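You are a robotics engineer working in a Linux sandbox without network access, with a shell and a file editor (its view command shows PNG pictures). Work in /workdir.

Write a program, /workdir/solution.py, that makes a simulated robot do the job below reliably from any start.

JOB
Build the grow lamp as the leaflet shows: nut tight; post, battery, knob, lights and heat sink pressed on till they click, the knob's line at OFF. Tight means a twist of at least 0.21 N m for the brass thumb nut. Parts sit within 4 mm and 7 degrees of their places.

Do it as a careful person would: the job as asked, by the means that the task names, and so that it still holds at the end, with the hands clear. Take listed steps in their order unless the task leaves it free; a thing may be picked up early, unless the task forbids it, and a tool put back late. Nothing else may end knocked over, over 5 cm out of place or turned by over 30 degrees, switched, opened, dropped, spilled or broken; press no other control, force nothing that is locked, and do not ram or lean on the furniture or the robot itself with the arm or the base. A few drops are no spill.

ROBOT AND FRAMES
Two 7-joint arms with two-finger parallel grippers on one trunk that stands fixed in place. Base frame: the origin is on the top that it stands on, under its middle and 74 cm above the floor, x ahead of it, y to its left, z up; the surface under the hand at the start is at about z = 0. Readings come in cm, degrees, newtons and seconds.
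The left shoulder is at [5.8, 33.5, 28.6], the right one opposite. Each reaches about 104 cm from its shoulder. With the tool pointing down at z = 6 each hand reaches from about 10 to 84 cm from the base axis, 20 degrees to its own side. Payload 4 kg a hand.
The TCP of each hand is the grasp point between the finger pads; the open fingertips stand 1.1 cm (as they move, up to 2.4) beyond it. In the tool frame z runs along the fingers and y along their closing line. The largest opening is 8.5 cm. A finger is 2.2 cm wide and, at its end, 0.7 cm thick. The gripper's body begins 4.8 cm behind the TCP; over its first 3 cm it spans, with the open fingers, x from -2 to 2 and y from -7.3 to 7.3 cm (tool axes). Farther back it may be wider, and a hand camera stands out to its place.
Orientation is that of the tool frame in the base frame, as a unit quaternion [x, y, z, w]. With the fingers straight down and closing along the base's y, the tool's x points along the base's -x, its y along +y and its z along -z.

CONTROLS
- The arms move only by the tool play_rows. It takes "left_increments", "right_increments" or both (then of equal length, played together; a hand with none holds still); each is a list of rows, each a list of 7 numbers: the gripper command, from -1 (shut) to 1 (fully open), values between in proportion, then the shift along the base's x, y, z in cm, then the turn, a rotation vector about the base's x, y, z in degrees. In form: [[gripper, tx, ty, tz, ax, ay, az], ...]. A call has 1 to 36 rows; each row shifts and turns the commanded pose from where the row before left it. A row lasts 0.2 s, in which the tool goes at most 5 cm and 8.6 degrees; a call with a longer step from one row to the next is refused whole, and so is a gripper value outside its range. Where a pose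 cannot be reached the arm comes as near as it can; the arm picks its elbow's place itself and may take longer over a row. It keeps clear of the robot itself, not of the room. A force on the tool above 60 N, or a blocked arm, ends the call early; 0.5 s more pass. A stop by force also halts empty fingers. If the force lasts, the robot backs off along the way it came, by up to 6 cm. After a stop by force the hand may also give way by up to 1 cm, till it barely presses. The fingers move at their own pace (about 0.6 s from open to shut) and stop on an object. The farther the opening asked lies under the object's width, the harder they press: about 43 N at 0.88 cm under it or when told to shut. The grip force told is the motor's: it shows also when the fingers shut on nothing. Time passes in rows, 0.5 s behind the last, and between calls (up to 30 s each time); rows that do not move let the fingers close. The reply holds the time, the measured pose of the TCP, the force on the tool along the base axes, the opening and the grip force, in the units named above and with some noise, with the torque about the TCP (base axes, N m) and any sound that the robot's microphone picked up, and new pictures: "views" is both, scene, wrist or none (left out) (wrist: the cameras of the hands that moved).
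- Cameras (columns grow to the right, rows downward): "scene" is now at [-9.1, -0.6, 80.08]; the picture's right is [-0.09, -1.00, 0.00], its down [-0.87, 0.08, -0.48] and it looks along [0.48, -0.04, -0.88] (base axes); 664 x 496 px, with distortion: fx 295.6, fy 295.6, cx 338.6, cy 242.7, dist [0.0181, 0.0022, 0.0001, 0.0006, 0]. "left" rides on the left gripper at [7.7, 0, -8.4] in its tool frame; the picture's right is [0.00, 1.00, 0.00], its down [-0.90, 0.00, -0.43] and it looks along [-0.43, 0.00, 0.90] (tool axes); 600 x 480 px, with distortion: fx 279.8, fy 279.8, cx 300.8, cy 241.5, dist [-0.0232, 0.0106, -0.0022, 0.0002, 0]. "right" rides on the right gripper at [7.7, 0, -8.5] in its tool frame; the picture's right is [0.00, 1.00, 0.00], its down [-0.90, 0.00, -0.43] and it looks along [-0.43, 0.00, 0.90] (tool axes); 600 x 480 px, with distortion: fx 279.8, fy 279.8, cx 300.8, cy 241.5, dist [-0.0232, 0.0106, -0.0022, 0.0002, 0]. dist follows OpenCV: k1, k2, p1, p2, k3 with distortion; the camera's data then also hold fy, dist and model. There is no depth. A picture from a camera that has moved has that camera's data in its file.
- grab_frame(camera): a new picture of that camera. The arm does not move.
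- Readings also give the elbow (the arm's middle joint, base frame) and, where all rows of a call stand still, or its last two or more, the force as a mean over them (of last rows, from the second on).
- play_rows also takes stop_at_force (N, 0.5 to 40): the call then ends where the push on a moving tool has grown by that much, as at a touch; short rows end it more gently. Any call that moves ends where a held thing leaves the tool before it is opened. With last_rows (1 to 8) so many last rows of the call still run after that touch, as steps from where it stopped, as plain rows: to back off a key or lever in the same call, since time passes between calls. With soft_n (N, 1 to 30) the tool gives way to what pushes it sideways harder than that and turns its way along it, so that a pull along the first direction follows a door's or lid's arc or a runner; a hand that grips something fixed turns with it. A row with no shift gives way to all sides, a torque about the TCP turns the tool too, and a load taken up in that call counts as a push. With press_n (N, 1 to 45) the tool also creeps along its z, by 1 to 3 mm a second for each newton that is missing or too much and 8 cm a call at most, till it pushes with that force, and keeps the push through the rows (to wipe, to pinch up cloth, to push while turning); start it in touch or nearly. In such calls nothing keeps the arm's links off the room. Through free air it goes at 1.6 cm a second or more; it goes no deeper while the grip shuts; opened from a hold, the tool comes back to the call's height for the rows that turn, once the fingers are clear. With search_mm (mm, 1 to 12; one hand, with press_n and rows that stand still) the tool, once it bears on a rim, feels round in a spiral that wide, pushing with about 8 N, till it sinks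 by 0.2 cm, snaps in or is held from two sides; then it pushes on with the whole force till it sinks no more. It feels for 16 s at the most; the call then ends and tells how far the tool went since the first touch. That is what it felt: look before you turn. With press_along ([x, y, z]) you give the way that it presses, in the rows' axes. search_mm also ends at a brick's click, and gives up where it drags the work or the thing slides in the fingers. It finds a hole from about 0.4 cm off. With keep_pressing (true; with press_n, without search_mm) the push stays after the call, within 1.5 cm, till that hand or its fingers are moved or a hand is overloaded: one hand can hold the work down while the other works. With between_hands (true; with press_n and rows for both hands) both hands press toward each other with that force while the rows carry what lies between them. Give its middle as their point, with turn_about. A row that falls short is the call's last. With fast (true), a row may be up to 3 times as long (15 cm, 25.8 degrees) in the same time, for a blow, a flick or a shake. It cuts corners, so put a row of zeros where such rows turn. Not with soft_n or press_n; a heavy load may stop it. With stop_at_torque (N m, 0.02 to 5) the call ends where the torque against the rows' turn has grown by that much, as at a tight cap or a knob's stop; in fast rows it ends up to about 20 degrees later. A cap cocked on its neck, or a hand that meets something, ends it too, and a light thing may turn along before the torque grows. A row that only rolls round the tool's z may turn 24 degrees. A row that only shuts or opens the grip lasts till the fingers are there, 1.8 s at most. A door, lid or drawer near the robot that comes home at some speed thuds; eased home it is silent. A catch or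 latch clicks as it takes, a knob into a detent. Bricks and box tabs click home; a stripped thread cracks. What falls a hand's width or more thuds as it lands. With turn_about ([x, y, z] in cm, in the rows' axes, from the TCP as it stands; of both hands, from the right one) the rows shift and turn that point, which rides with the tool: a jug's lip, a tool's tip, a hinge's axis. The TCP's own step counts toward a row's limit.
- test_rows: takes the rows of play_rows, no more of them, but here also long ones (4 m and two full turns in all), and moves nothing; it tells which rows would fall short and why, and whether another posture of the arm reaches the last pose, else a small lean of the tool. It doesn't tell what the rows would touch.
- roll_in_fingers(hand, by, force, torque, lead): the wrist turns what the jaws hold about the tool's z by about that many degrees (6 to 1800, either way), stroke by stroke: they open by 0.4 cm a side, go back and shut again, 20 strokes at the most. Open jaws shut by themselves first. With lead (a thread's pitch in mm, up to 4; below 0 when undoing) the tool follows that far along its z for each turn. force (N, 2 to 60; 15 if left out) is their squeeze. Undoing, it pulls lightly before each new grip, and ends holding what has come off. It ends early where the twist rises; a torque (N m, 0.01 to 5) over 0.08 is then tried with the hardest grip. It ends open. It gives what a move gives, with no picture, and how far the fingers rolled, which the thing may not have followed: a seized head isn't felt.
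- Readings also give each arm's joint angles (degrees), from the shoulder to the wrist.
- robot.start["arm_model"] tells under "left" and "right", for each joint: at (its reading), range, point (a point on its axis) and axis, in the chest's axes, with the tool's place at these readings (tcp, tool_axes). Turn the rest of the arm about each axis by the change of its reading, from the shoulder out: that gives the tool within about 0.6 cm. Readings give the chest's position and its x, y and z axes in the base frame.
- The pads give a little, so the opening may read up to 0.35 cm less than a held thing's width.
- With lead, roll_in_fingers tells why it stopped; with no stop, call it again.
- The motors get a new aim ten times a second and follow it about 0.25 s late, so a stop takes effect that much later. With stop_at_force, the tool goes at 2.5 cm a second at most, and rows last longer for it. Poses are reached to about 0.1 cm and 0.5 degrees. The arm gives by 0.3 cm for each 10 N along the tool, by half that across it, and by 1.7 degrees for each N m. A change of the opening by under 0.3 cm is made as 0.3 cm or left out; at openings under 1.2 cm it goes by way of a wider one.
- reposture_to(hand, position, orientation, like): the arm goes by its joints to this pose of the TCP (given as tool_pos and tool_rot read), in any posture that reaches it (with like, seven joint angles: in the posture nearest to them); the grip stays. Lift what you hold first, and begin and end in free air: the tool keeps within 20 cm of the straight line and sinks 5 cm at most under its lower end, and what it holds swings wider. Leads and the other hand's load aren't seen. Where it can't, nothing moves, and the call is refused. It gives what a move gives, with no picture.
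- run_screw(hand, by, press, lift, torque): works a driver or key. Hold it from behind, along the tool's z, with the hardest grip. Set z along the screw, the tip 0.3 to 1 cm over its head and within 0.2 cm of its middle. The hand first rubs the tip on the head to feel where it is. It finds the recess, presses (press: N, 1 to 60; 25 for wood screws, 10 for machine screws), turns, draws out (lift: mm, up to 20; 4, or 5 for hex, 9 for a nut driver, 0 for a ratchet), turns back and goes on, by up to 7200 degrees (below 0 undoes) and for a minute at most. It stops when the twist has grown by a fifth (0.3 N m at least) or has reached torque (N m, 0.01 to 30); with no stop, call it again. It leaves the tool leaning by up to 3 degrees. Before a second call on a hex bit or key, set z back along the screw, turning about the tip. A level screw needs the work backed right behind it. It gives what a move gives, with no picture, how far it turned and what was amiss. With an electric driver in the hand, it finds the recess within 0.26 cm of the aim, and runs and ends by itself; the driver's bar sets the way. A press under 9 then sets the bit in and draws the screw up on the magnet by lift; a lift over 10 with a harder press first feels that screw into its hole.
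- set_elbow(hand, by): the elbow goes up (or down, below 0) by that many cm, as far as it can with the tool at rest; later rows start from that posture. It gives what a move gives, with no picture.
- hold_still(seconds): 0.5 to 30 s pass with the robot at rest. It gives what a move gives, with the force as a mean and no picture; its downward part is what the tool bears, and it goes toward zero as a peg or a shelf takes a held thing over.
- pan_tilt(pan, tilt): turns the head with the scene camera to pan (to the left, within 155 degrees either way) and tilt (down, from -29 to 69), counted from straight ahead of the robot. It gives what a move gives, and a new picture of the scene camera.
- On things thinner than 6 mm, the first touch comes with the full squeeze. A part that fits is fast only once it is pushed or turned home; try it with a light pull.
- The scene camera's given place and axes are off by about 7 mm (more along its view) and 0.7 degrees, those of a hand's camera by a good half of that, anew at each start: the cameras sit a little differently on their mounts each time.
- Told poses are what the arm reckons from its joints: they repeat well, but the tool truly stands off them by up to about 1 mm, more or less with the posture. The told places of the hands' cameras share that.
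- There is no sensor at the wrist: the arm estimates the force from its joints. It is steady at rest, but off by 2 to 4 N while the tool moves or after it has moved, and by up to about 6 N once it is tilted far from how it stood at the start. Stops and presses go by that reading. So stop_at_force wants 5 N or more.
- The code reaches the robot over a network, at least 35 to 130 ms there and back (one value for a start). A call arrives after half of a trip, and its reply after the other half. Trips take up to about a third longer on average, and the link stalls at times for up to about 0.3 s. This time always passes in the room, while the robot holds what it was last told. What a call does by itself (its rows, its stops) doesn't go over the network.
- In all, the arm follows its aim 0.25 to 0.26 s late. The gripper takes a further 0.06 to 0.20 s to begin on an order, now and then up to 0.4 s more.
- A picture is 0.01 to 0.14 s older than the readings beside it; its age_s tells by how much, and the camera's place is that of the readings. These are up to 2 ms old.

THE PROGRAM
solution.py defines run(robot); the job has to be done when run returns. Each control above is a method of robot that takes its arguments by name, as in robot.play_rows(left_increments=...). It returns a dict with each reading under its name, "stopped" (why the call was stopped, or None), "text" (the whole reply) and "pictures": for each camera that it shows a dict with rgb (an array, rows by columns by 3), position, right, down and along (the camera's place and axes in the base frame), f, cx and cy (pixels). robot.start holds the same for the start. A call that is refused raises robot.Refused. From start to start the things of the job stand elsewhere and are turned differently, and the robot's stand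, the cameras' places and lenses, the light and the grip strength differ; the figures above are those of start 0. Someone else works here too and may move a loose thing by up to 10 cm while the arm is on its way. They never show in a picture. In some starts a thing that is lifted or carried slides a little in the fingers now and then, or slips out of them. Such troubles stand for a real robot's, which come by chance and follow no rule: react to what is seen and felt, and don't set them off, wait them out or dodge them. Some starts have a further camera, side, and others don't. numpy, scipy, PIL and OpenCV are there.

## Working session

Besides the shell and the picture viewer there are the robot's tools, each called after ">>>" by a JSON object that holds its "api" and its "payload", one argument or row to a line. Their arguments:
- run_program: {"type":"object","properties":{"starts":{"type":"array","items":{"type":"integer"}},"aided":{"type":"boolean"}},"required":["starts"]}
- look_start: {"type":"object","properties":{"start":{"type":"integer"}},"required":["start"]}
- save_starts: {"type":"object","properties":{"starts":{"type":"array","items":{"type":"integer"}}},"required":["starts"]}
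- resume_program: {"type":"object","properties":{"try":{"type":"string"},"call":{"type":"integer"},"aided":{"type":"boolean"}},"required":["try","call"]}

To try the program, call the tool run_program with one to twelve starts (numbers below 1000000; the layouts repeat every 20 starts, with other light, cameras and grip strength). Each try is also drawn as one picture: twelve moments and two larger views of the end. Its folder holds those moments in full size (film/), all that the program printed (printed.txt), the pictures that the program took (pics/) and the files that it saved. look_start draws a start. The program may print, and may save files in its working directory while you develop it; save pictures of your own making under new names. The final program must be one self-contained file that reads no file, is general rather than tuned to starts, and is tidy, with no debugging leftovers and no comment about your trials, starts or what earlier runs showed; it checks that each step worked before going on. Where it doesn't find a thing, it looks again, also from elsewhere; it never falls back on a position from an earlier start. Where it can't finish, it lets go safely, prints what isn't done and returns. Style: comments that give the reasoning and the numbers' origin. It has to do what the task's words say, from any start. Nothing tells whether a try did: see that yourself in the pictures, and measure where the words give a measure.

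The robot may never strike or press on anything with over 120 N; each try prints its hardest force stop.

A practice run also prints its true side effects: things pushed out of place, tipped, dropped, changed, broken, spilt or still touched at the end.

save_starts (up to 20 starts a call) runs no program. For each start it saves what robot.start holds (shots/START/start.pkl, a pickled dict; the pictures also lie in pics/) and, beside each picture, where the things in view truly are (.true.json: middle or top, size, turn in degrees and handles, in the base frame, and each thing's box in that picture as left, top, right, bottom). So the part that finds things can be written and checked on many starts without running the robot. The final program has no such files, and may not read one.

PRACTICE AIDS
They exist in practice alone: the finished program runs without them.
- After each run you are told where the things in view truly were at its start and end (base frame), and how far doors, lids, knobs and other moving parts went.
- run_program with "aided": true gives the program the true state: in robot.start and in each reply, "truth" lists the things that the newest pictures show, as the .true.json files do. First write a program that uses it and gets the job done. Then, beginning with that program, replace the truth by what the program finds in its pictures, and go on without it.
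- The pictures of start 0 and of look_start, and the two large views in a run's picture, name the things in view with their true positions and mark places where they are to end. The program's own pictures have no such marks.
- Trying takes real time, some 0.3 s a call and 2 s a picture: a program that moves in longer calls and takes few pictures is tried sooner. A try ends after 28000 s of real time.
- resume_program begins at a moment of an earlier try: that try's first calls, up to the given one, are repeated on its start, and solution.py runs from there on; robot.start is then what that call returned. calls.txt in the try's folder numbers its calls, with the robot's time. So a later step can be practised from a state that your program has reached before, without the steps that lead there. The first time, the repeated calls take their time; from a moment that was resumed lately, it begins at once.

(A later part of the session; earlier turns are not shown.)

```bash
cd /workdir; cat src/30_vision.py src/35_search.py
```

```text
# ---------------------------------------------------------------- vision

# The ranges of log(red / green), log(blue / green) and log brightness that each
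# material takes under the room's lights and the cameras' colour casts.
PALETTE = {
    'olive': ((-0.17, -0.03), (-0.11, 0.0), (3.9, 4.85)),
    'clay': ((0.42, 0.66), (-0.6, -0.2), (3.8, 5.0)),
    'white': ((-0.05, 0.09), (-0.25, 0.04), (5.25, 5.6)),
    'shaded': ((-0.06, 0.14), (-0.36, 0.06), (4.7, 5.6)),       # the side of a white thing
    'red': ((0.7, 1.6), (-0.25, 0.08), (3.9, 5.2)),
    'line': ((0.14, 1.6), (-0.18, 0.08), (4.2, 5.5)),           # red, blurred with white
    'blue': ((-0.7, -0.15), (0.4, 1.0), (4.0, 5.2)),
    'label': ((-0.7, -0.05), (0.15, 1.0), (4.3, 5.4)),          # blue, blurred with white
    'paper': ((-0.08, 0.1), (-0.1, 0.1), (4.4, 5.6)),
    'black': ((-0.12, 0.16), (-0.5, 0.18), (2.0, 4.25)),
    'dark': ((-0.06, 0.18), (-0.55, 0.16), (3.0, 4.6)),
    'green': ((-0.8, -0.28), (-0.78, -0.35), (4.0, 5.15)),
    'brass': ((0.12, 0.45), (-2.6, -0.85), (3.9, 5.3)),
    'wood': ((0.14, 0.4), (-0.6, -0.2), (4.3, 5.35)),
    'cream': ((-0.03, 0.12), (-0.6, -0.15), (4.6, 5.6)),
    'yellow': ((0.07, 0.22), (-0.85, -0.62), (4.6, 5.35)),
    'grey': ((-0.08, 0.04), (-0.04, 0.07), (4.8, 5.35)),
}


@dataclass(eq=False)
class Body:
    """A shape at a pose: in the base frame, or in the tool's if it rides with the hand."""
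    shape: Shape
    pose: np.ndarray
    in_hand: bool = False
    score: float = 0.0


def middle_of(body):
    return apply(body.pose, body.shape.middle)


def lowest(body):
    return (body.shape.corners @ body.pose[2, :3]).min() + body.pose[2, 3]


def squared(body, normal):
    """The body turned about its middle to lie true against a face with that normal
    (the table, a finger's pad), if that takes less than 8 degrees."""
    own = normal @ body.pose[:3, :3]
    R = body.pose[:3, :3] @ turn_onto(np.where(np.abs(own) < 0.14, 0, own), own)
    return Body(body.shape, frame(middle_of(body) - R @ body.shape.middle, R), body.in_hand, body.score)


def flipped(body):
    """The body in the same place, the other way up."""
    R = body.pose[:3, :3] @ turn(UPSIDE_DOWN)
    return Body(body.shape, frame(middle_of(body) - R @ body.shape.middle, R), body.in_hand, body.score)


def on_table(body):
    return Body(body.shape, frame(body.pose[:3, 3] * [1, 1, 0], turn(heading(body.pose[:3, 0]) * Z)))


def sample(image, pixels, mode=cv2.INTER_LINEAR):
    return cv2.remap(image, pixels.astype(np.float32), None, mode, borderMode=cv2.BORDER_REPLICATE)


def told_camera(picture):
    u, _, vt = np.linalg.svd(np.c_[picture['right'], picture['down'], picture['along']])
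    return frame(picture['position'], u @ vt)


class View:
    """One picture of a hand's camera, with the tool's pose and what may hide things."""

    def __init__(self, arm, reply):
        picture = reply['pictures'][arm.side]
        self.arm, self.lens = arm, picture
        self.told = told_camera(picture)
        self.width = round(reply[arm.side + '_width'], 1)
        self.blockers = []
        self.forget()

    def forget(self):
        """Frees the maps that a search has made."""
        self._likeness, self._grain = {}, {}

    @cached_property
    def soft(self):
        return cv2.GaussianBlur(self.lens['rgb'].astype(np.float32), (0, 0), 0.7)

    @cached_property
    def slopes(self):
        return [cv2.Sobel(self.soft, -1, dx, 1 - dx, scale=1 / 8) for dx in (1, 0)]

    @cached_property
    def level(self):
        return cv2.GaussianBlur(self.soft.mean(2), (0, 0), 2.5) + 25

    @property
    def camera(self):
        return self.told @ self.arm.correction

    @property
    def tool(self):
        return self.told @ inverse(self.arm.told_mount)

    def place(self, body):
        return self.tool @ body.pose if body.in_hand else body.pose

    def pixels(self, Q):
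        """Pixels of points in the camera's frame (OpenCV's lens model)."""
        k1, k2, p1, p2, _ = map(float, self.lens['dist'])
        z = np.maximum(Q[..., 2], 0.5)
        x, y = np.clip(Q[..., 0] / z, -3, 3), np.clip(Q[..., 1] / z, -3, 3)
        r = x * x + y * y
        s = 1 + k1 * r + k2 * r * r
        u = self.lens['f'] * (x * s + 2 * p1 * x * y + p2 * (r + 2 * x * x)) + self.lens['cx']
        v = self.lens['fy'] * (y * s + p1 * (r + 2 * y * y) + 2 * p2 * x * y) + self.lens['cy']
        return np.stack([u, v], -1)

    def within(self, uv, border=4):
        h, w = self.lens['rgb'].shape[:2]
        u, v = uv[..., 0], uv[..., 1]
        return (u > border) & (v > border) & (u < w - 1 - border) & (v < h - 1 - border)

    def unblocked(self, points, body=None):
        """Which points (base frame) neither the hand nor another known thing hides."""
        eye = self.camera[:3, 3]
        clear = np.ones(len(points), bool)
        for other in [Body(gripper(self.width), np.eye(4), True)] + self.blockers:
            if body is not None and other.shape is body.shape:
                continue
            back = inverse(self.place(other))
            # Edges close to another outline are spoilt by the blur; what is held
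            # touches the fingers and can spare no margin.
            margin = -0.03 if body is not None and body.in_hand or not other.in_hand else 0.15
            clear[clear] = ~other.shape.hides(apply(back, points[clear]), apply(back, eye), margin)
        return clear

    @cached_property
    def open_pixels(self):
        """1 where the picture shows more than the hand itself."""
        h, w = self.lens['rgb'].shape[:2]
        v, u = np.mgrid[3:h:6, 3:w:6].reshape(2, -1)
        rays = np.c_[(u - self.lens['cx']) / self.lens['f'], (v - self.lens['cy']) / self.lens['fy'], np.ones(len(u))]
        hidden = gripper(self.width).hides(apply(self.arm.mount, 30 * rays), self.arm.mount[:3, 3], 0.3)
        return cv2.resize(np.float32(~hidden).reshape(len(range(3, h, 6)), -1), (w, h))

    def likeness(self, colour):
        """How well each pixel fits a colour of the palette, from 0 to 1."""
        if colour not in self._likeness:
            log = np.log(self.soft + 8)
            tone = np.dstack([log[..., 0] - log[..., 1], log[..., 2] - log[..., 1], log.mean(2)])
            low, high = np.float32(PALETTE[colour]).T
            miss = (tone - np.clip(tone, low, high)) / np.float32([0.05, 0.07, 0.15])
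            self._likeness[colour] = np.exp(-(miss ** 2).sum(2) / 2)
        return self._likeness[colour]

    def grain(self, blur):
        """The edges' directions as a field of doubled angles, in which the two sides
        of a line add up and the speckle of a cloth cancels."""
        if blur not in self._grain:
            gx, gy = self.slopes
            field = np.dstack([(gy * gy - gx * gx).sum(2), (-2 * gx * gy).sum(2)])
            field /= ((gx * gx + gy * gy).sum(2) + (1.5 * EDGE_CONTRAST * self.level) ** 2)[..., None]
            self._grain[blur] = cv2.GaussianBlur(field, (0, 0), blur) * math.hypot(1, blur / 2)
        return self._grain[blur]

    def shown(self, body):
        """Indices of the body's edge samples that are in sight."""
        T, P = self.place(body), body.shape.edges[0]
        eye = apply(inverse(T), self.camera[:3, 3])
        Q = apply(inverse(self.camera) @ T, P)
        index = np.flatnonzero(facing(body.shape.edges, eye) & self.within(self.pixels(Q)) & (Q[:, 2] > 2))
        index = index[~body.shape.hides(P[index], eye)]
        return index[self.unblocked(apply(T, P[index]), body)]

    def trace(self, body, index, reach):
        """Looks across each edge sample for the picture's edge, within about reach
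        pixels.  Gives the samples (camera frame), the pixel normals, the offsets
        found, their strengths (0 to 1) and the pixel length each one stands for."""
        T = inverse(self.camera) @ self.place(body)
        Q = apply(T, body.shape.edges[0][index])
        uv = self.pixels(Q)
        along = self.pixels(Q + body.shape.edges[1][index] @ T[:3, :3].T) - uv
        length = np.linalg.norm(along, axis=1)
        along = unit(along)
        across = along[:, ::-1] * [1, -1]
        steps = np.arange(-math.ceil(4 * reach) - 1, math.ceil(4 * reach) + 2) / 2
        sums = [0, 0]
        for slide in (-1.5, 0, 1.5):
            grid = (uv + slide * along)[:, None] + steps[:, None] * across[:, None]
            for k in (0, 1):
                sums[k] = sums[k] + sample(self.slopes[k], grid, cv2.INTER_CUBIC) / 3
        rise, drift = (np.linalg.norm(sums[0] * d[:, None, :1] + sums[1] * d[:, None, 1:], axis=2)
                       for d in (across, along))
        contrast = np.maximum(rise - drift, 0) / sample(self.level, grid)
        strength = contrast ** 2 / (contrast ** 2 + EDGE_CONTRAST ** 2)
        peak = (rise[:, 1:-1] >= rise[:, :-2]) & (rise[:, 1:-1] > rise[:, 2:])
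        merit = peak * (strength * np.sqrt(contrast) * np.exp(-(steps / reach) ** 2 / 2))[:, 1:-1]
        rows, k = np.arange(len(Q)), merit.argmax(1) + 1
        a, b, c = rise[rows, k - 1], rise[rows, k], rise[rows, k + 1]
        offset = steps[k] + 0.25 * np.clip((a - c) / (a - 2 * b + c - 1e-9), -1, 1)
        return Q, across, offset, strength[rows, k] * peak[rows, k - 1], length

    def pull(self, body, index, reach):
        """The edges' pull on the body, as weighted least-squares rows: the gradient
        of each offset by its point (camera frame), the points, and the offsets."""
        Q, across, offset, strength, length = self.trace(body, index, reach)
        g = np.c_[across, -(across * Q[:, :2]).sum(1) / Q[:, 2]] * self.lens['f'] / Q[:, 2:]
        # An edge is good to about half a pixel, and errs alike over some ten pixels.
        w = np.sqrt(strength * np.minimum(length / 10, 1) / (1 + (2 * offset / reach) ** 2)) / 0.5
        return g * w[:, None], Q, offset * w


EDGE_CONTRAST = 0.02        # slope per pixel, as a share of the brightness: twice the grain
COARSE, FINE = (5, 4, 3, 2, 2, 1.5, 1.2, 1.2), (2.5, 2, 1.5, 1.2, 1.2)     # reaches, pixels


def pose_rows(view, body, g, Q):
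    """Rows for a shift and turn of the body in its parent's axes."""
    M = view.arm.mount if body.in_hand else view.camera
    g = g @ M[:3, :3].T
    return np.c_[g, np.radians(np.cross(apply(M, Q) - body.pose[:3, 3], g))]


def fit(body, views, sigma, reaches=FINE):
    """The body moved onto its edges in the views.  sigma is how well its pose was
    known: three shifts and three turns in its parent's axes."""
    body, start = Body(body.shape, body.pose, body.in_hand), body.pose
    prior = 1 / np.maximum(sigma, 1e-4) ** 2
    for n, reach in enumerate(reaches):
        if n % 3 == 0:
            indices = [view.shown(body) for view in views]
        H = np.diag(prior)
        b = -prior * offset(start, body.pose)
        for view, index in zip(views, indices):
            if len(index):
                g, Q, r = view.pull(body, index, reach)
                J = pose_rows(view, body, g, Q)
                H, b = H + J.T @ J, b + J.T @ r
        body.pose = nudged(body.pose, np.linalg.solve(H, b))
    body.score = agreement(body, views, indices)
    return body


def agreement(body, views, indices):
    """The share of the edges in sight that the pictures bear out."""
    found, sought = 0.0, 10.0
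    for view, index in zip(views, indices):
        if len(index):
            _, _, offset, strength, length = view.trace(body, index, 1.2)
            found += (length * strength * np.exp(-(offset / 1.2) ** 2 / 2)).sum()
            sought += length.sum()
    return found / sought


def calibrate(arm, foot, views):
    """Corrects the camera's place on its hand (told to about 0.4 cm and 0.4 degrees)
    till the views agree on the foot."""
    foot = on_table(foot)
    start = foot.pose
    prior = 1 / np.r_[0.4, 0.4, 0.6, 0.5, 0.5, 0.5, 2, 2, 0.02, 0.02, 0.02, 5] ** 2
    for n, reach in enumerate((8, 6, 5) + COARSE):
        if n % 3 == 0:
            indices = [view.shown(foot) for view in views]
        H, b = np.diag(prior), -prior * np.r_[offset(np.eye(4), arm.correction), offset(start, foot.pose)]
        for view, index in zip(views, indices):
            if len(index):
                # Blur takes half a pixel off a dark outline, so that from 33 cm the foot
                # looks 0.2 cm farther off than it is; this goes with the distance squared.
                seeming = Body(foot.shape, shifted(foot.pose, -0.2 * (view.camera[2, 3] / 33) ** 2 * Z))
                g, Q, r = view.pull(seeming, index, reach)
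                J = np.c_[-g, -np.radians(np.cross(Q, g)), pose_rows(view, foot, g, Q)]
                H, b = H + J.T @ J, b + J.T @ r
        step = np.linalg.solve(H, b)
        arm.correction = arm.correction @ nudged(np.eye(4), step[:6])
        foot.pose = nudged(foot.pose, step[6:])
    return agreement(foot, views, indices)


# ---------------------------------------------------------------- finding things

def batches(places, views, radius):
    """Each view with batches of the places that it shows, in its camera's frame."""
    for view in views:
        back = inverse(view.camera)
        middles = np.float32(apply(back, places))
        some = np.flatnonzero(view.within(view.pixels(middles), -8 * radius) & (middles[:, 2] > 5))
        for i in range(0, len(some), 4000):
            yield view, back[:3, :3], some[i:i + 4000], middles[some[i:i + 4000], None]


def colour_near(colour, places, views):
    """The share of the views that show the colour close to each place."""
    cross = np.vstack([0 * X, 0.85 * np.eye(3), -0.85 * np.eye(3)])
    found, sought = np.zeros(len(places)), np.full(len(places), 0.2)
    for view, back, some, middles in batches(places, views, 0):
        uv = view.pixels(middles + np.float32(cross @ back.T))
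        weight = sample(view.open_pixels, uv[:, :1])[:, 0]
        found[some] += weight * sample(view.likeness(colour), uv).max(1)
        sought[some] += weight
    return found / sought


def colour_match(shape, R, places, views):
    """For the shape turned by R with its middle at each of the places: the share
    of its spots facing the cameras that have their colours."""
    if not shape.spots:
        return np.ones(len(places))
    P, N, colours = shape.spots
    P, N = (P - shape.middle) @ R.T, N @ R.T
    found, sought = np.zeros(len(places)), np.ones(len(places))
    for view, back, some, middles in batches(places, views, shape.radius):
        front = unit(view.camera[:3, 3] - places[some]) @ N.T > 0.3
        for colour in set(colours[front.any(0)]):
            k = (colours == colour) & front.any(0)
            uv = view.pixels(middles + np.float32(P[k] @ back.T))
            weight = front[:, k] * view.within(uv) * sample(view.open_pixels, uv)
            found[some] += (weight * sample(view.likeness(colour), uv)).sum(1)
            sought[some] += weight.sum(1)
    return found / sought


def edge_match(shape, R, places, views, step):
    """The same for its edges: how well they run with the pictures' grain, blurred
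    to suit the step between the places."""
    edges = [column[::len(column) // 160 + 1] for column in shape.edges]
    found, sought = np.zeros(len(places)), np.full(len(places), 10.0)
    for view, back, some, middles in batches(places, views, shape.radius):
        front = facing(edges, (view.camera[:3, 3] - places[some]) @ R + shape.middle)
        k = front.any(0)
        P, along = (np.float32(v[k] @ R.T @ back.T) for v in (edges[0] - shape.middle, edges[1]))
        Q = middles + P
        uv = view.pixels(Q)
        du, dv = np.moveaxis(along[:, :2] - Q[..., :2] / np.maximum(Q[..., 2:], 1) * along[:, 2:], 2, 0)
        weight = front[:, k] * view.within(uv) * sample(view.open_pixels, uv)
        blur = round(0.55 * step * view.lens['f'] / np.median(middles[..., 2]) + 0.5)
        grain = sample(view.grain(min(blur, 8)), uv)
        run = (grain[..., 0] * (du * du - dv * dv) + grain[..., 1] * 2 * du * dv) / (du * du + dv * dv + 1e-9)
        found[some] += (weight * np.minimum(run, 0.8)).sum(1)
        sought[some] += weight.sum(1)
    return found / sought


def best_views(point, views, count=4):
    """The views that show a point from nearest by."""
    def distance(view):
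        Q = apply(inverse(view.camera), point)
        uv = view.pixels(Q)
        shown = Q[2] > 2 and view.within(uv, 20) and sample(view.open_pixels, uv[None, None])[0, 0] > 0.5
        return np.linalg.norm(Q) + 100 * (not shown)
    return sorted(views, key=distance)[:count]


def colours_shown(body, views):
    """The share of the body's spots in plain sight that have their colours."""
    found, sought = 0.3, 0.3
    for view in views if body.shape.spots else ():
        P, N, colours = body.shape.spots
        T = view.place(body)
        eye = apply(inverse(T), view.camera[:3, 3])
        uv = view.pixels(apply(inverse(view.camera) @ T, P))
        seen = ((unit(eye - P) * N).sum(1) > 0.3) & view.within(uv) & ~body.shape.hides(P, eye, -0.08)
        for k in np.flatnonzero(seen & view.unblocked(apply(T, P), body)):
            found += sample(view.likeness(colours[k]), uv[None, k:k + 1])[0, 0]
            sought += 1
    return found / sought


def colour_beyond(body, colour, views):
    """The share of a halo just outside the body's outline that has the colour still,
    as when a small model is laid over a piece of something larger."""
    found, sought = 0.0, 1.0
    for view in views:
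        Q = apply(inverse(view.camera) @ view.place(body), body.shape.corners)
        if Q[:, 2].min() > 2:
            uv = view.pixels(Q)
            grown = uv[:, None] + Shape.outline(O, 2.5 + 0.3 * view.lens['f'] / Q[:, 2].mean(), 0)[::6, :2]
            hull = cv2.convexHull(np.float32(grown.reshape(-1, 2)))[:, 0]
            halo = np.linspace(hull, np.roll(hull, 1, 0), 8)
            weight = view.within(halo) * sample(view.open_pixels, halo) * np.linalg.norm(halo[1] - halo[0], axis=1)
            found += (weight * sample(view.likeness(colour), halo)).sum()
            sought += weight.sum()
    return found / sought


def read_line(knob, views):
    """The knob turned so that its line lies on the reddest ray of its top, and how
    clearly that ray stands out, from 0 to 1."""
    angles = np.radians(np.arange(0, 360, 2))
    rays = np.array([np.c_[-r * np.sin(angles), r * np.cos(angles), np.full(180, 1.8)] for r in (0.45, 0.65, 0.85, 1.05)])
    redness, total = np.zeros(180), 1e-9
    for view in views:
        T = view.place(knob)
        eye = apply(inverse(T), view.camera[:3, 3]) - 1.8 * Z
        uv = view.pixels(apply(inverse(view.camera) @ T, rays))
        if unit(eye)[2] > 0.25 and view.within(uv).all():
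            rgb, weight = sample(view.soft, uv) + 8, 1 / (eye @ eye)
            seen = view.unblocked(apply(T, rays.reshape(-1, 3)), knob).reshape(4, -1)
            redness += weight * (seen * np.log(rgb[..., 0] / rgb[..., 1])).mean(0)
            total += weight
    redness = (redness - np.median(redness)) / total
    peak = np.maximum(redness - 0.6 * redness.max(), 0)
    T = knob.pose @ frame(R=turn(heading([peak @ np.cos(angles), peak @ np.sin(angles)]) * Z))
    return Body(knob.shape, T, knob.in_hand, knob.score), min(redness.max() / 0.08, 1)


def appraise(body, views, sigma, reaches=COARSE):
    """The body fitted, with a score for how far edges and colours bear it out."""
    body = fit(body, views, sigma, reaches)
    if body.shape is KINDS['knob'].shape:
        body, line = read_line(body, views)
        body = fit(body, views, np.minimum(sigma, 0.5), FINE[2:])
        upright = views[0].place(body)[2, 2] > 0.5
        body.score *= 0.6 + 0.4 * line if upright else 0.9
    if body.shape is KINDS['nut'].shape and views[0].place(body)[2, 2] < -0.5:
        body.score *= 1.25      # an upright nut has no edge that an overturned one lacks
    body.score *= colours_shown(body, views) ** 0.5
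    return body


def refit(body, views, sigmas):
    """The body fitted with the least of these freedoms that explains the pictures
    nearly as well as any, as a free fit also follows every glint and shadow."""
    best = None
    for sigma in sigmas:
        other = appraise(best or body, views, sigma)
        if best is None or other.score > 1.15 * best.score + 0.04:
            best = other
    return best


def search(kind, views, ground, rests=None):
    """Tries the thing at every place and heading, first by colour, then by edges, and
    fits the best few.  ground(step) gives the places where it might stand."""
    shape = kind.shape
    step = float(np.clip(shape.radius / 11, 0.35, 1.2))
    places, starts = ground(step), []
    if kind.colour:
        share = colour_near(kind.colour, places + shape.middle[2] * Z, views)
        places = places[share > max(0.35, 0.7 * share.max(initial=0))]
    for rest in rests or kind.rests:
        period = kind.period if rest in (UPRIGHT, UPSIDE_DOWN) else 360
        tries = []
        for yaw in np.linspace(0, period, int(math.radians(period) * shape.radius / step / 1.5) + 1, endpoint=False):
            R = turn(yaw * Z) @ turn(rest)
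            middles = places - ((shape.corners - shape.middle) @ R[2]).min() * Z
            colour = colour_match(shape, R, middles, views)
            good = np.flatnonzero(colour > max(0.3, 0.6 * colour.max(initial=0)))
            worth = colour[good] ** 0.5 * edge_match(shape, R, middles[good], views, step)
            tries += [(worth[i], yaw, middles[good[i]], R) for i in np.argsort(-worth)[:40]]
        kept = []
        for one in sorted(tries, key=lambda t: -t[0]):
            if len(kept) < 3 and all(np.linalg.norm(one[2] - other[2]) > 4 * step
                                     or abs(wrap(one[1] - other[1], period or 1)) > 40 for other in kept):
                kept.append(one)
        starts += kept
    found = []
    for worth, _, middle, R in starts:
        if worth > 0.6 * max(start[0] for start in starts):
            body = Body(shape, frame(middle - R @ shape.middle, R))
            near = best_views(middle, views)
            body = appraise(body, near, [step, step, 0.1, 0.3, 0.3, 8], (6 * step + 2,) + COARSE)
            if kind.colour:
                body.score *= 1 - 0.6 * colour_beyond(body, kind.colour, near)
            if R[2, 2] < 0.9:
                body.score *= 0.92      # in doubt, a thing still stands as it was laid out
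            found.append(body)
    for view in views:
        view.forget()
    return sorted(found, key=lambda body: -body.score)
```

```bash
cd /workdir; cat src/50_arm.py src/60_scene.py src/70_plan.py
```

```text
# ---------------------------------------------------------------- the arms

UPPER_ARM, FOREARM, HAND = 42.1, 31.45, 30.95       # link lengths in arm_model
NEAREST, FARTHEST = 25.5, 72.0      # wrist from shoulder, a little inside the elbow's range
ARMS_APART = 12.5       # between the arms' axes; the robot stops them at about 11
OPEN = 8.5
GIVE = 0.05                         # cm by which a pressing arm's order leads it, per newton


class Setback(Exception):
    """A step went wrong in a way that another look and try may mend."""


def yaw_and_lean(R):
    """A tool orientation as a yaw followed by a lean (a level rotation vector)."""
    lean = unit(np.cross(R[:, 2], Z)) * angle_between(-R[:, 2], Z)
    return heading((turn(-lean) @ R @ DOWN)[:, 0]), lean


def apart(A, B, cm, degrees):
    d = offset(A, B)
    return np.linalg.norm(d[:3]) > cm or np.linalg.norm(d[3:]) > degrees


class Arm:
    """One arm with its hand and camera."""

    def __init__(self, robot, side):
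        self.robot, self.side, self.reply = robot, side, robot.start
        self.sign = 1 if side == 'right' else -1        # the arms are mirror images
        self.shoulder = np.array([6.0, -33.0 * self.sign, robot.start['chest position'][2]])
        self.told_mount = inverse(self.pose) @ told_camera(robot.start['pictures'][side])
        self.mounts_read = 0
        self.correction = np.eye(4)     # the true camera in the frame of the told one
        self.order = self.pose          # the commanded pose, to which the rows add
        self.opening = OPEN
        self.held, self.held_width = None, 0.0      # the body in the fingers
        self.clicks = 0
        self.trail = []                 # the way by which it came to its last stop
        self.rest = frame([38, -57 * self.sign, 27], aim(-150 * self.sign))     # beyond the trays
        self.neighbour = self.bones(self.rest) * [1, -1, 1]     # the other arm, at its rest

    @property
    def pose(self):
        R = Rotation.from_quat(self.reply[self.side + '_tool_rot']).as_matrix()
        return frame(self.reply[self.side + '_tool_pos'], R)

    @property
    def width(self):
        return self.reply[self.side + '_width']

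    @property
    def upward_force(self):
        return self.reply[self.side + '_contact_force'][2]

    @property
    def joints(self):
        return np.array(self.reply[self.side + '_joint angles'])

    @property
    def mount(self):
        return self.told_mount @ self.correction

    def polar(self, T):
        """Bearing, level distance and height of the wrist, from the shoulder."""
        d = T[:3, 3] - HAND * T[:3, 2] - self.shoulder
        return heading(d), math.hypot(d[0], d[1]), d[2]

    def twist(self, T):
        """About where the last joint stands at a pose; it ends at 175 either way."""
        return wrap(180 + self.sign * (yaw_and_lean(T[:3, :3])[0] - self.polar(T)[0]))

    def posture(self, T):
        """The joint angles of a pose with the elbow straight up."""
        bearing, out, up = self.polar(T)
        span = np.clip(math.hypot(out, up), 12, UPPER_ARM + FOREARM - 0.01)
        bend = math.acos((span ** 2 - UPPER_ARM ** 2 - FOREARM ** 2) / (2 * UPPER_ARM * FOREARM))
        dip = math.atan2(out, up) - math.asin(FOREARM * math.sin(bend) / span)
        M = (turn(bearing * Z) @ turn(math.degrees(dip + bend) * Y)).T @ T[:3, :3]
        roll = wrap(heading(M[:, 2]), 180)
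        M = turn(-roll * Z) @ M
        return np.array([self.sign * bearing, math.degrees(dip), 0, math.degrees(bend), -self.sign * roll,
                         heading(M[[2, 0], 2]), wrap(180 - self.sign * heading(M[1, [1, 0]]))])

    def bones(self, T):
        """Points along the arm's axis at a pose, from the shoulder to the gripper's body."""
        bearing, dip = self.posture(T)[:2] * [self.sign, 1]
        elbow = self.shoulder + turn(bearing * Z) @ turn(dip * Y) @ (UPPER_ARM * Z)
        joints = np.array([self.shoulder, elbow, apply(T, -HAND * Z), apply(T, -10 * Z)])
        return np.linspace(joints[:-1], joints[1:], 8).reshape(-1, 3)

    def leeway(self, T):
        """How far a pose is inside the arm's reach and clear of the other arm."""
        span = math.hypot(*self.polar(T)[1:])
        return min(span - NEAREST, FARTHEST - span, cdist(self.bones(T), self.neighbour).min() - ARMS_APART)

    def strain(self, T):
        """What a pose costs: nothing in the middle of the joints' ranges, more near
        their ends or with the upper arm plumb, infinite out of reach."""
        _, out, up = self.polar(T)
        if not NEAREST <= math.hypot(out, up) <= FARTHEST or out < 12:
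            return np.inf
        q, leeway = self.posture(T), self.leeway(T)
        twist = max(abs(self.twist(T)), abs(q[6]))
        if twist > 150 or abs(q[5]) > 108 or leeway < 0:
            return np.inf
        return (max(0, twist - 120) / 60 + max(0, 8 - q[1]) / 10 + max(0, 3.5 - leeway) / 5
                + max(0, 20 - abs(q[5])) / 20)

    def swing(self, A, B, bulge=0.0):
        """Poses from A to B along which the wrist circles the shoulder, bulging forward
        midway, and the last joint keeps off its ends."""
        ends = []
        for T in (A, B):
            bearing, out, up = self.polar(T)
            yaw = bearing + self.sign * (self.twist(T) - 180)
            ends.append(np.r_[bearing, out, up, yaw, yaw_and_lean(T[:3, :3])[1]])
        change = np.abs(ends[1] - ends[0])
        steps = max((np.linalg.norm(B[:3, 3] - A[:3, 3]) + 2 * abs(bulge)) / 2.5, (change[3] + np.linalg.norm(change[4:])) / 8)
        poses = []
        for share in np.linspace(0, 1, int(steps) + 2):
            bearing, out, up, yaw, *lean = ends[0] + share * (ends[1] - ends[0])
            R = turn(lean) @ aim(yaw)
            wrist = turn(bearing * Z) @ [out, 0, up] + bulge * math.sqrt(4 * share * (1 - share)) * X
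            poses.append(frame(self.shoulder + wrist + HAND * R[:, 2], R))
        return poses

    def row(self, step=np.zeros(6)):
        return [self.opening / 4.25 - 1, *map(float, step)]

    def take(self, reply):
        self.reply = reply
        self.clicks += any(line.startswith('heard') and 'snap' in line
                           for line in reply['text'].splitlines())
        return reply

    def play(self, rows, **options):
        return self.take(self.robot.play_rows(**{self.side + '_increments': rows}, **options))

    def move(self, path, step=4.5, **options):
        """Follows the poses.  Gives False if it was stopped or fell short."""
        rows, ends = [], []
        for A, B in zip([self.order] + path, path):
            d = offset(A, B)
            n = int(max(np.linalg.norm(d[:3]) / step, np.linalg.norm(d[3:]) / 8.4)) + 1
            rows += [self.row(d / n)] * n
            ends += [nudged(A, d * (i + 1) / n) for i in range(n)]
        for i in range(0, len(rows), 36):
            stopped = self.play(rows[i:i + 36], **options)['stopped']
            goal = ends[i:i + 36][-1]
            if stopped or apart(goal, self.pose, 1.0, 4):
                self.order = self.pose
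                self.trail = ends[:np.argmin([np.linalg.norm(offset(T, self.pose)) for T in ends])]
                return False
            # The arm ends some 0.3 mm off its order, anew each time; an offset that
            # lasts means that the order was misjudged, as it is after a press.
            self.order = nudged(goal, offset(goal, self.pose) * (1 if apart(goal, self.pose, 0.17, 1) else 0.25))
        return True

    def fingers(self, opening):
        self.opening = min(opening, OPEN)
        self.play([self.row()])

    def press(self, force, rows=7, **options):
        """Pushes straight down with that force, and stays pushing."""
        stopped = self.play([self.row()] * rows, press_n=float(force), press_along=[0, 0, -1], **options)['stopped']
        felt = 0 if stopped else np.clip(self.upward_force, 0, force)
        self.order = shifted(self.pose, -GIVE * felt * Z)

    def yield_to_sides(self):
        """Takes off the sideways load that a search may leave."""
        if np.hypot(*self.reply[self.side + '_contact_force'][:2]) > 6:
            self.press(10, soft_n=4)

    def shove(self, by):
        """Orders the pressing tool that much deeper."""
        self.order = shifted(self.order, -by * Z)
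        if self.play([self.row(np.r_[-by * Z, 0, 0, 0])])['stopped']:
            self.order = self.pose

    def repose(self):
        """Puts the elbow back up, with the tool ending where it is."""
        self.take(self.robot.reposture_to(
            hand=self.side, position=self.order[:3, 3].tolist(), like=self.posture(self.order).tolist(),
            orientation=Rotation.from_matrix(self.order[:3, :3]).as_quat().tolist()))

    def look(self):
        """A picture at rest.  The camera's place on the hand is averaged over all of
        them, as each reading of the tool is off by some 0.3 mm."""
        self.play([self.row()], views='wrist')
        view = View(self, self.reply)
        self.mounts_read += 1
        reading = inverse(self.pose) @ view.told
        self.told_mount = nudged(self.told_mount, offset(self.told_mount, reading) / self.mounts_read)
        return view


# ---------------------------------------------------------------- the table and what is on it

TABLE = Body(Shape().prism((40, 0), (200, 200), -10, 0, edges=''), np.eye(4))
TRUNK = Body(Shape().prism(O, 7, 0, 70, edges='').prism((6, 33), 6, 0, 36, edges='')
             .prism((6, -33), 6, 0, 36, edges=''), np.eye(4))


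def nearby(a, b, room, way=None):
    """Whether two bodies' bounding spheres come within room, or would along a way."""
    d = middle_of(b) - middle_of(a)
    if way is not None:
        d = d - max(d @ way, 0) * way
    return np.linalg.norm(d) < a.shape.radius + b.shape.radius + room


def skin_near(a, b, room, way=None):
    """The points of a's skin that may matter to b, in b's frame."""
    if a is TABLE:
        return np.zeros((0, 3))
    P = apply(inverse(b.pose) @ a.pose, a.shape.skin)
    d = P - b.shape.middle
    if way is not None:
        d = np.cross(d, way @ b.pose[:3, :3])
    return P[(d * d).sum(1) < (b.shape.radius + room) ** 2]


def crowding(mover, obstacles):
    """A cost that grows as the mover nears things, infinite where it would touch."""
    cost = 0.0
    for other in obstacles:
        if nearby(mover, other, 1.5):
            for a, b in ((mover, other), (other, mover)):
                P = skin_near(a, b, 1.5)
                gaps = b.shape.gaps(P).min(1, initial=9)
                if gaps.min() < 0.06:
                    return np.inf
                cost += 0.5 * np.exp(-(gaps if b is other else gaps.min()) / 0.4).sum()
    return cost


def way_clear(mover, obstacles, way, margin):
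    """How far the mover must go that way to be past all things by the margin."""
    need = 0.0
    for other in obstacles:
        if nearby(mover, other, 2 * margin, way):
            for a, b, w in ((mover, other, way), (other, mover, -way)):
                P = skin_near(a, b, 2 * margin, w)
                need = max(need, b.shape.way_out(P, w @ b.pose[:3, :3], margin).max(initial=0))
    return need


class Scene:
    """Where each thing was last seen, and which parts are on the lamp."""

    def __init__(self):
        self.things, self.built = {}, []

    def others(self, *names):
        return [body for name, body in self.things.items() if name not in names]

    def put(self, name, body):
        """Notes a thing's place.  What is built onto it goes along with it."""
        self.things[name] = body
        for part in self.built:
            if STEP_OF[part].on == name:
                self.put(part, Body(KINDS[part].shape, self.seat(STEP_OF[part])))

    def floor(self, points):
        """The height of the table, the tray or the foot under each point."""
        heights = np.zeros(len(points))
        for name, half, top in (('yellow tray', (12.2, 14.2), TRAY_FLOOR), ('grey tray', (12.2, 14.2), TRAY_FLOOR),
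                                ('foot', (11.5, 7), DECK)):
            if name in self.things:
                heights[(np.abs(apply(inverse(self.things[name].pose), points)[:, :2]) < half).all(1)] = top
        return heights

    def ground(self, name, centre, reach):
        """Gives the places where a thing may rest within reach of the centre, by their step."""
        def places(step):
            P = np.mgrid[-reach:reach:step, -reach:reach:step, 0:1].reshape(3, -1).T
            P = P[np.hypot(P[:, 0], P[:, 1]) <= reach] + [centre[0], centre[1], 0]
            P = P[(P[:, 0] > 2) & (P[:, 0] < 72)]
            if name not in STEP_OF:
                return P
            P[:, 2] = self.floor(P)
            for other, body in self.things.items():
                q = apply(inverse(body.pose), P)
                if other == 'leaflet':          # its pictures of the parts must not be taken for them
                    P = P[(q[:, 1] < 0) | (np.abs(q[:, 0]) > 21 + q[:, 1])]
                elif other in STEP_OF and other != name:
                    taken = np.linalg.norm(q - body.shape.middle, axis=1) < body.shape.radius + 1
                    taken[taken] = body.shape.gaps(q[taken] + 0.5 * body.pose[2, :3]).min(0) < 0.3
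                    P = P[~taken]
            return P
        return places

    def rested(self, name):
        """A thing where it was last seen, but at the height and tilt that its support
        gives it, as a camera tells these worst."""
        body = self.things[name]
        if name not in STEP_OF:
            return on_table(body)
        if name in self.built or self.seated(name, 0.4):
            seat = self.seat(STEP_OF[name])
            if name == 'head' and 'nut' not in self.built:
                seat = seat @ frame(0.05 * Z, turn(DROOP * Y))
            R = turn_onto(body.pose[:3, 2], seat[:3, 2]) @ body.pose[:3, :3]
            return Body(body.shape, frame((*body.pose[:2, 3], seat[2, 3]), R))
        body = squared(body, Z)
        gap = lowest(body) - self.floor(middle_of(body)[None])[0]
        return Body(body.shape, shifted(body.pose, -gap * (abs(gap) < 0.45) * Z))

    def seat(self, step):
        """The pose in which a part is to end."""
        carrier = self.things[step.on].pose
        yaw = heading((carrier if step.on == 'head' else self.things['foot'].pose)[:3, 0])
        height = {'foot': 0, 'post': DECK, 'head': DECK + STEP_OF['head'].seat[2]}[step.on]
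        # The stud and the collar on it stay plumb, however the head may hang.
        above = apply(carrier, (0, 0, step.seat[2] if step.on == 'post' else 1.0 * (step.on == 'head')))
        return frame((*above[:2], height), turn(yaw * Z)) @ frame(step.seat)

    def misfit(self, name):
        """How far a part is from its seat: sideways, upward, in tilt and in heading."""
        step, T = STEP_OF[name], self.things[name].pose
        d = offset(self.seat(step), T)
        return math.hypot(d[0], d[1]), d[2], angle_between(T[:3, 2], Z), wrap(d[5], step.period) if step.period else 0

    def seated(self, name, height):
        """Whether a part stands in its seat, proud of it by no more than height."""
        if STEP_OF[name].on not in ['foot'] + self.built:
            return False
        aside, up, tilt, _ = self.misfit(name)
        return aside < 0.45 and up < height and tilt < 7


# ---------------------------------------------------------------- planning

OVERHEAD = 24.0         # shut fingertips clear the finished lamp (18 high) by over 3 cm
STANDOFF = 4.0          # the hand waits this far back from a part to look at it
STEEPEST = 62           # at a greater slant the hand's body meets the table
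LEANS = (0, 10, -10, 20, -20, 30, -30, 45, -45, 60, -60, 75, -75, 90, -90, 105, -105, 120, -120, 135, -135,
         150, -150, 165, -165, 180)


@dataclass(eq=False)
class Plan:
    arm: Arm
    hold: Hold
    grasp: np.ndarray       # the tool in the part's frame
    opening: float
    goal: np.ndarray        # the pose in which the part is to be let go
    cost: float


def hand_at(T, width):
    return Body(gripper(round(min(width, OPEN), 1), True), T)


def backed(T, by):
    return shifted(T, -by * T[:3, 2])


def slant(T):
    return angle_between(T[:3, 2], -Z)


def pose_cost(arm, T, widths, obstacles):
    """What it costs to bring the hand to a pose along its z and to work the fingers there."""
    if slant(T) > STEEPEST:
        return np.inf
    cost = max(arm.strain(T), arm.strain(backed(T, STANDOFF)), arm.strain(shifted(T, 5 * Z))) + slant(T) / 20
    for width in widths:
        if cost < np.inf:
            cost += crowding(hand_at(T, width), obstacles) / len(widths)
    if cost < np.inf and way_clear(hand_at(T, max(widths)), obstacles, -T[:3, 2], 0) > 0:
        return np.inf
    return cost


def grasp_pose(hold, yaw, lean, depth, side):
    """The tool in the part's frame, with the fingertips depth past the band's middle
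    and side beside it."""
    R = aim(yaw, lean)
    return frame(hold.middle + (depth - fingertip(hold.width)) * R[:, 2] + side * R[:, 0], R)


def bites(hold, lean):
    """The depths and side shifts at which the pads may take a band, each with a cost for
    the share of it that isn't well inside them.  A leaning finger has a low corner, which
    the shift brings over a flat part."""
    half, (slope, _, rise) = (hold.high - hold.low) / 2, aim(0, lean)[2]
    band = np.linspace(-half, half, 9)
    for depth in np.arange(half * abs(rise) + 0.6 * abs(slope), -0.25, -max(0.15, half / 5)):
        for side in (0, 0.3, -0.3, 0.6, -0.6) if 0.4 < abs(slope) < 0.9 else (0,):
            inside = np.minimum(1.1 - np.abs(band * slope - side), depth - band * rise)
            yield depth, side, 2.6 * np.clip(1 - inside / 0.3, 0, 1).mean() + abs(side) / 2


def plan_move(arms, step, part, goals, obstacles, failed=(), leans=LEANS):
    """The best way to take a part and bring it to one of the goals, or None if no arm can
    do it in one grip.  Grips like the failed ones (an arm and a tool's pose each) count as worse."""
    styles, spins = [], step.spins
    starts = [part.pose @ spin for spin in spins]
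    for hold, lean in itertools.product(step.holds, leans):
        for yaw in hold.yaws:
            turned = frame(R=aim(yaw, lean))
            ends = [min(poses, key=lambda T: slant(T @ turned)) for poses in (starts, goals)]
            here, there = (slant(T @ turned) for T in ends)
            for depth, side, cost in bites(hold, lean) if max(here, there) < STEEPEST else ():
                grasp = grasp_pose(hold, yaw, lean, depth, side)
                if all(lowest(hand_at(T @ grasp, hold.width)) > lowest(Body(part.shape, T)) + 0.06 for T in ends):
                    styles.append((hold.cost + cost + (here + there) / 20, hold.cost + cost, there, hold, grasp))
    best = Plan(None, None, None, 0, None, np.inf)
    for least, cost, there, hold, grasp in sorted(styles, key=lambda style: style[0]):
        if least + 0.7 > best.cost:         # the floor's nearness alone costs about that
            break
        if crowding(hand_at(grasp, hold.width + 0.7), [Body(part.shape, np.eye(4))]) == np.inf:
            continue
        for arm in arms:
            taking, spin, room = np.inf, None, None
            for turned, (gap, tight) in itertools.product(spins, ((1.8, 0), (0.9, 0.5))):
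                T = part.pose @ turned @ grasp
                total = cost + tight + sum(1.5 for other, P in failed if other is arm and not apart(P, T, 3, 40))
                if total + slant(T) / 20 < min(taking, best.cost - there / 20):
                    total += pose_cost(arm, T, (hold.width, hold.width + gap), obstacles)
                    if total < taking:
                        taking, spin, room = total, turned, gap
            for goal in goals:
                if taking + slant(goal @ grasp) / 20 + 0.2 < best.cost:
                    total = taking + pose_cost(arm, goal @ grasp, (hold.width, hold.width + 1.2), obstacles)
                    if total < best.cost:
                        best = Plan(arm, hold, spin @ grasp, hold.width + room, goal @ inverse(spin), total)
    return best if best.arm else None


def open_to_grip(arms, hold, pose, obstacles):
    """Whether a part standing on its edge can be taken from its top side, at half a slant."""
    T = min((pose @ grasp_pose(hold, 0, lean, -0.2, 0) for lean in (45, -45)), key=slant)
    return any(pose_cost(arm, P, (hold.width + 1.2,), obstacles) < 4.2
               for arm in arms for P in (T, T @ frame(R=turn(180 * Z))))


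def plan_poke(arms, point, obstacles):
    """An arm, and a pose that sets the lowest edge of its shut fingertips on the point."""
    best = (np.inf, None, None)
    for lean in LEANS[:9]:
        for (rank, arm), yaw in itertools.product(enumerate(arms), range(0, 360, 20)):
            R = aim(yaw, lean)
            T = frame(point - fingertip(0) * R[:, 2] - np.sign(R[2, 0].round(3)) * -0.9 * R[:, 0], R)
            cost = rank + pose_cost(arm, T, (0,), obstacles) + abs(arm.twist(T) - arm.twist(arm.order)) / 300
            best = min(best, (cost, arm, T), key=lambda option: option[0])
        if best[0] < 2 + abs(lean) / 20:
            break
    return best[1:]


def plan_route(arm, T, obstacles, walls):
    """Poses to T: straight up, over the obstacles and round the walls, and straight
    down.  A part is carried low, and round tall things rather than over them."""
    best, width = (np.inf, None), max(arm.width, arm.opening)
    for bulge in (0, 6, -6, 12, -12):
        poses = arm.swing(arm.order, T, bulge)
        lifts = []
        for P in poses:
            movers = [hand_at(P, width)] + ([Body(arm.held.shape, P @ arm.held.pose)] if arm.held else [])
            lifts.append(max(way_clear(mover, obstacles, Z, 1.3 if arm.held else 2.0) for mover in movers))
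        # The arm follows a quarter of a second late and cuts corners: so it rises two
        # poses early, sinks as many late, and waits a row at either end.
        heights = np.array([P[2, 3] for P in poses])
        tops = np.where(np.array(lifts) > 0, heights + lifts, 0)
        lifts = np.maximum(maximum_filter(tops, 5, mode='nearest') - heights, 0)
        poses = [shifted(P, lift * Z) for P, lift in zip(poses, lifts)]
        beyond = sum(arm.leeway(P) < -1 or crowding(hand_at(P, width), walls) == np.inf for P in poses)
        cost = lifts.mean() + abs(bulge) / 6 + 10 * beyond
        best = min(best, (cost, poses[:1] + poses + poses[-1:] + [T]), key=lambda option: option[0])
        if not beyond and (lifts.max() < 4 or not arm.held):
            break
    return best[1]


def plan_view(arm, target, twist, height=OVERHEAD):
    """A pose at that height from which the camera has the target in the clear half
    of its picture, with the last joint near twist; and its cost."""
    options = []
    for lean in (0, 10, 20, 30, -10, -20):
        R = aim(heading(target - arm.shoulder) + arm.sign * (twist - 180), lean)
        ray, eye = R @ arm.mount[:3, :3] @ (0, -0.2, 1), R @ arm.mount[:3, 3]
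        T = frame(target + ray * (height + eye[2] - target[2]) / ray[2] - eye, R)
        options.append((arm.strain(T) + abs(lean) / 40, T))
    return min(options, key=lambda option: option[0])
```

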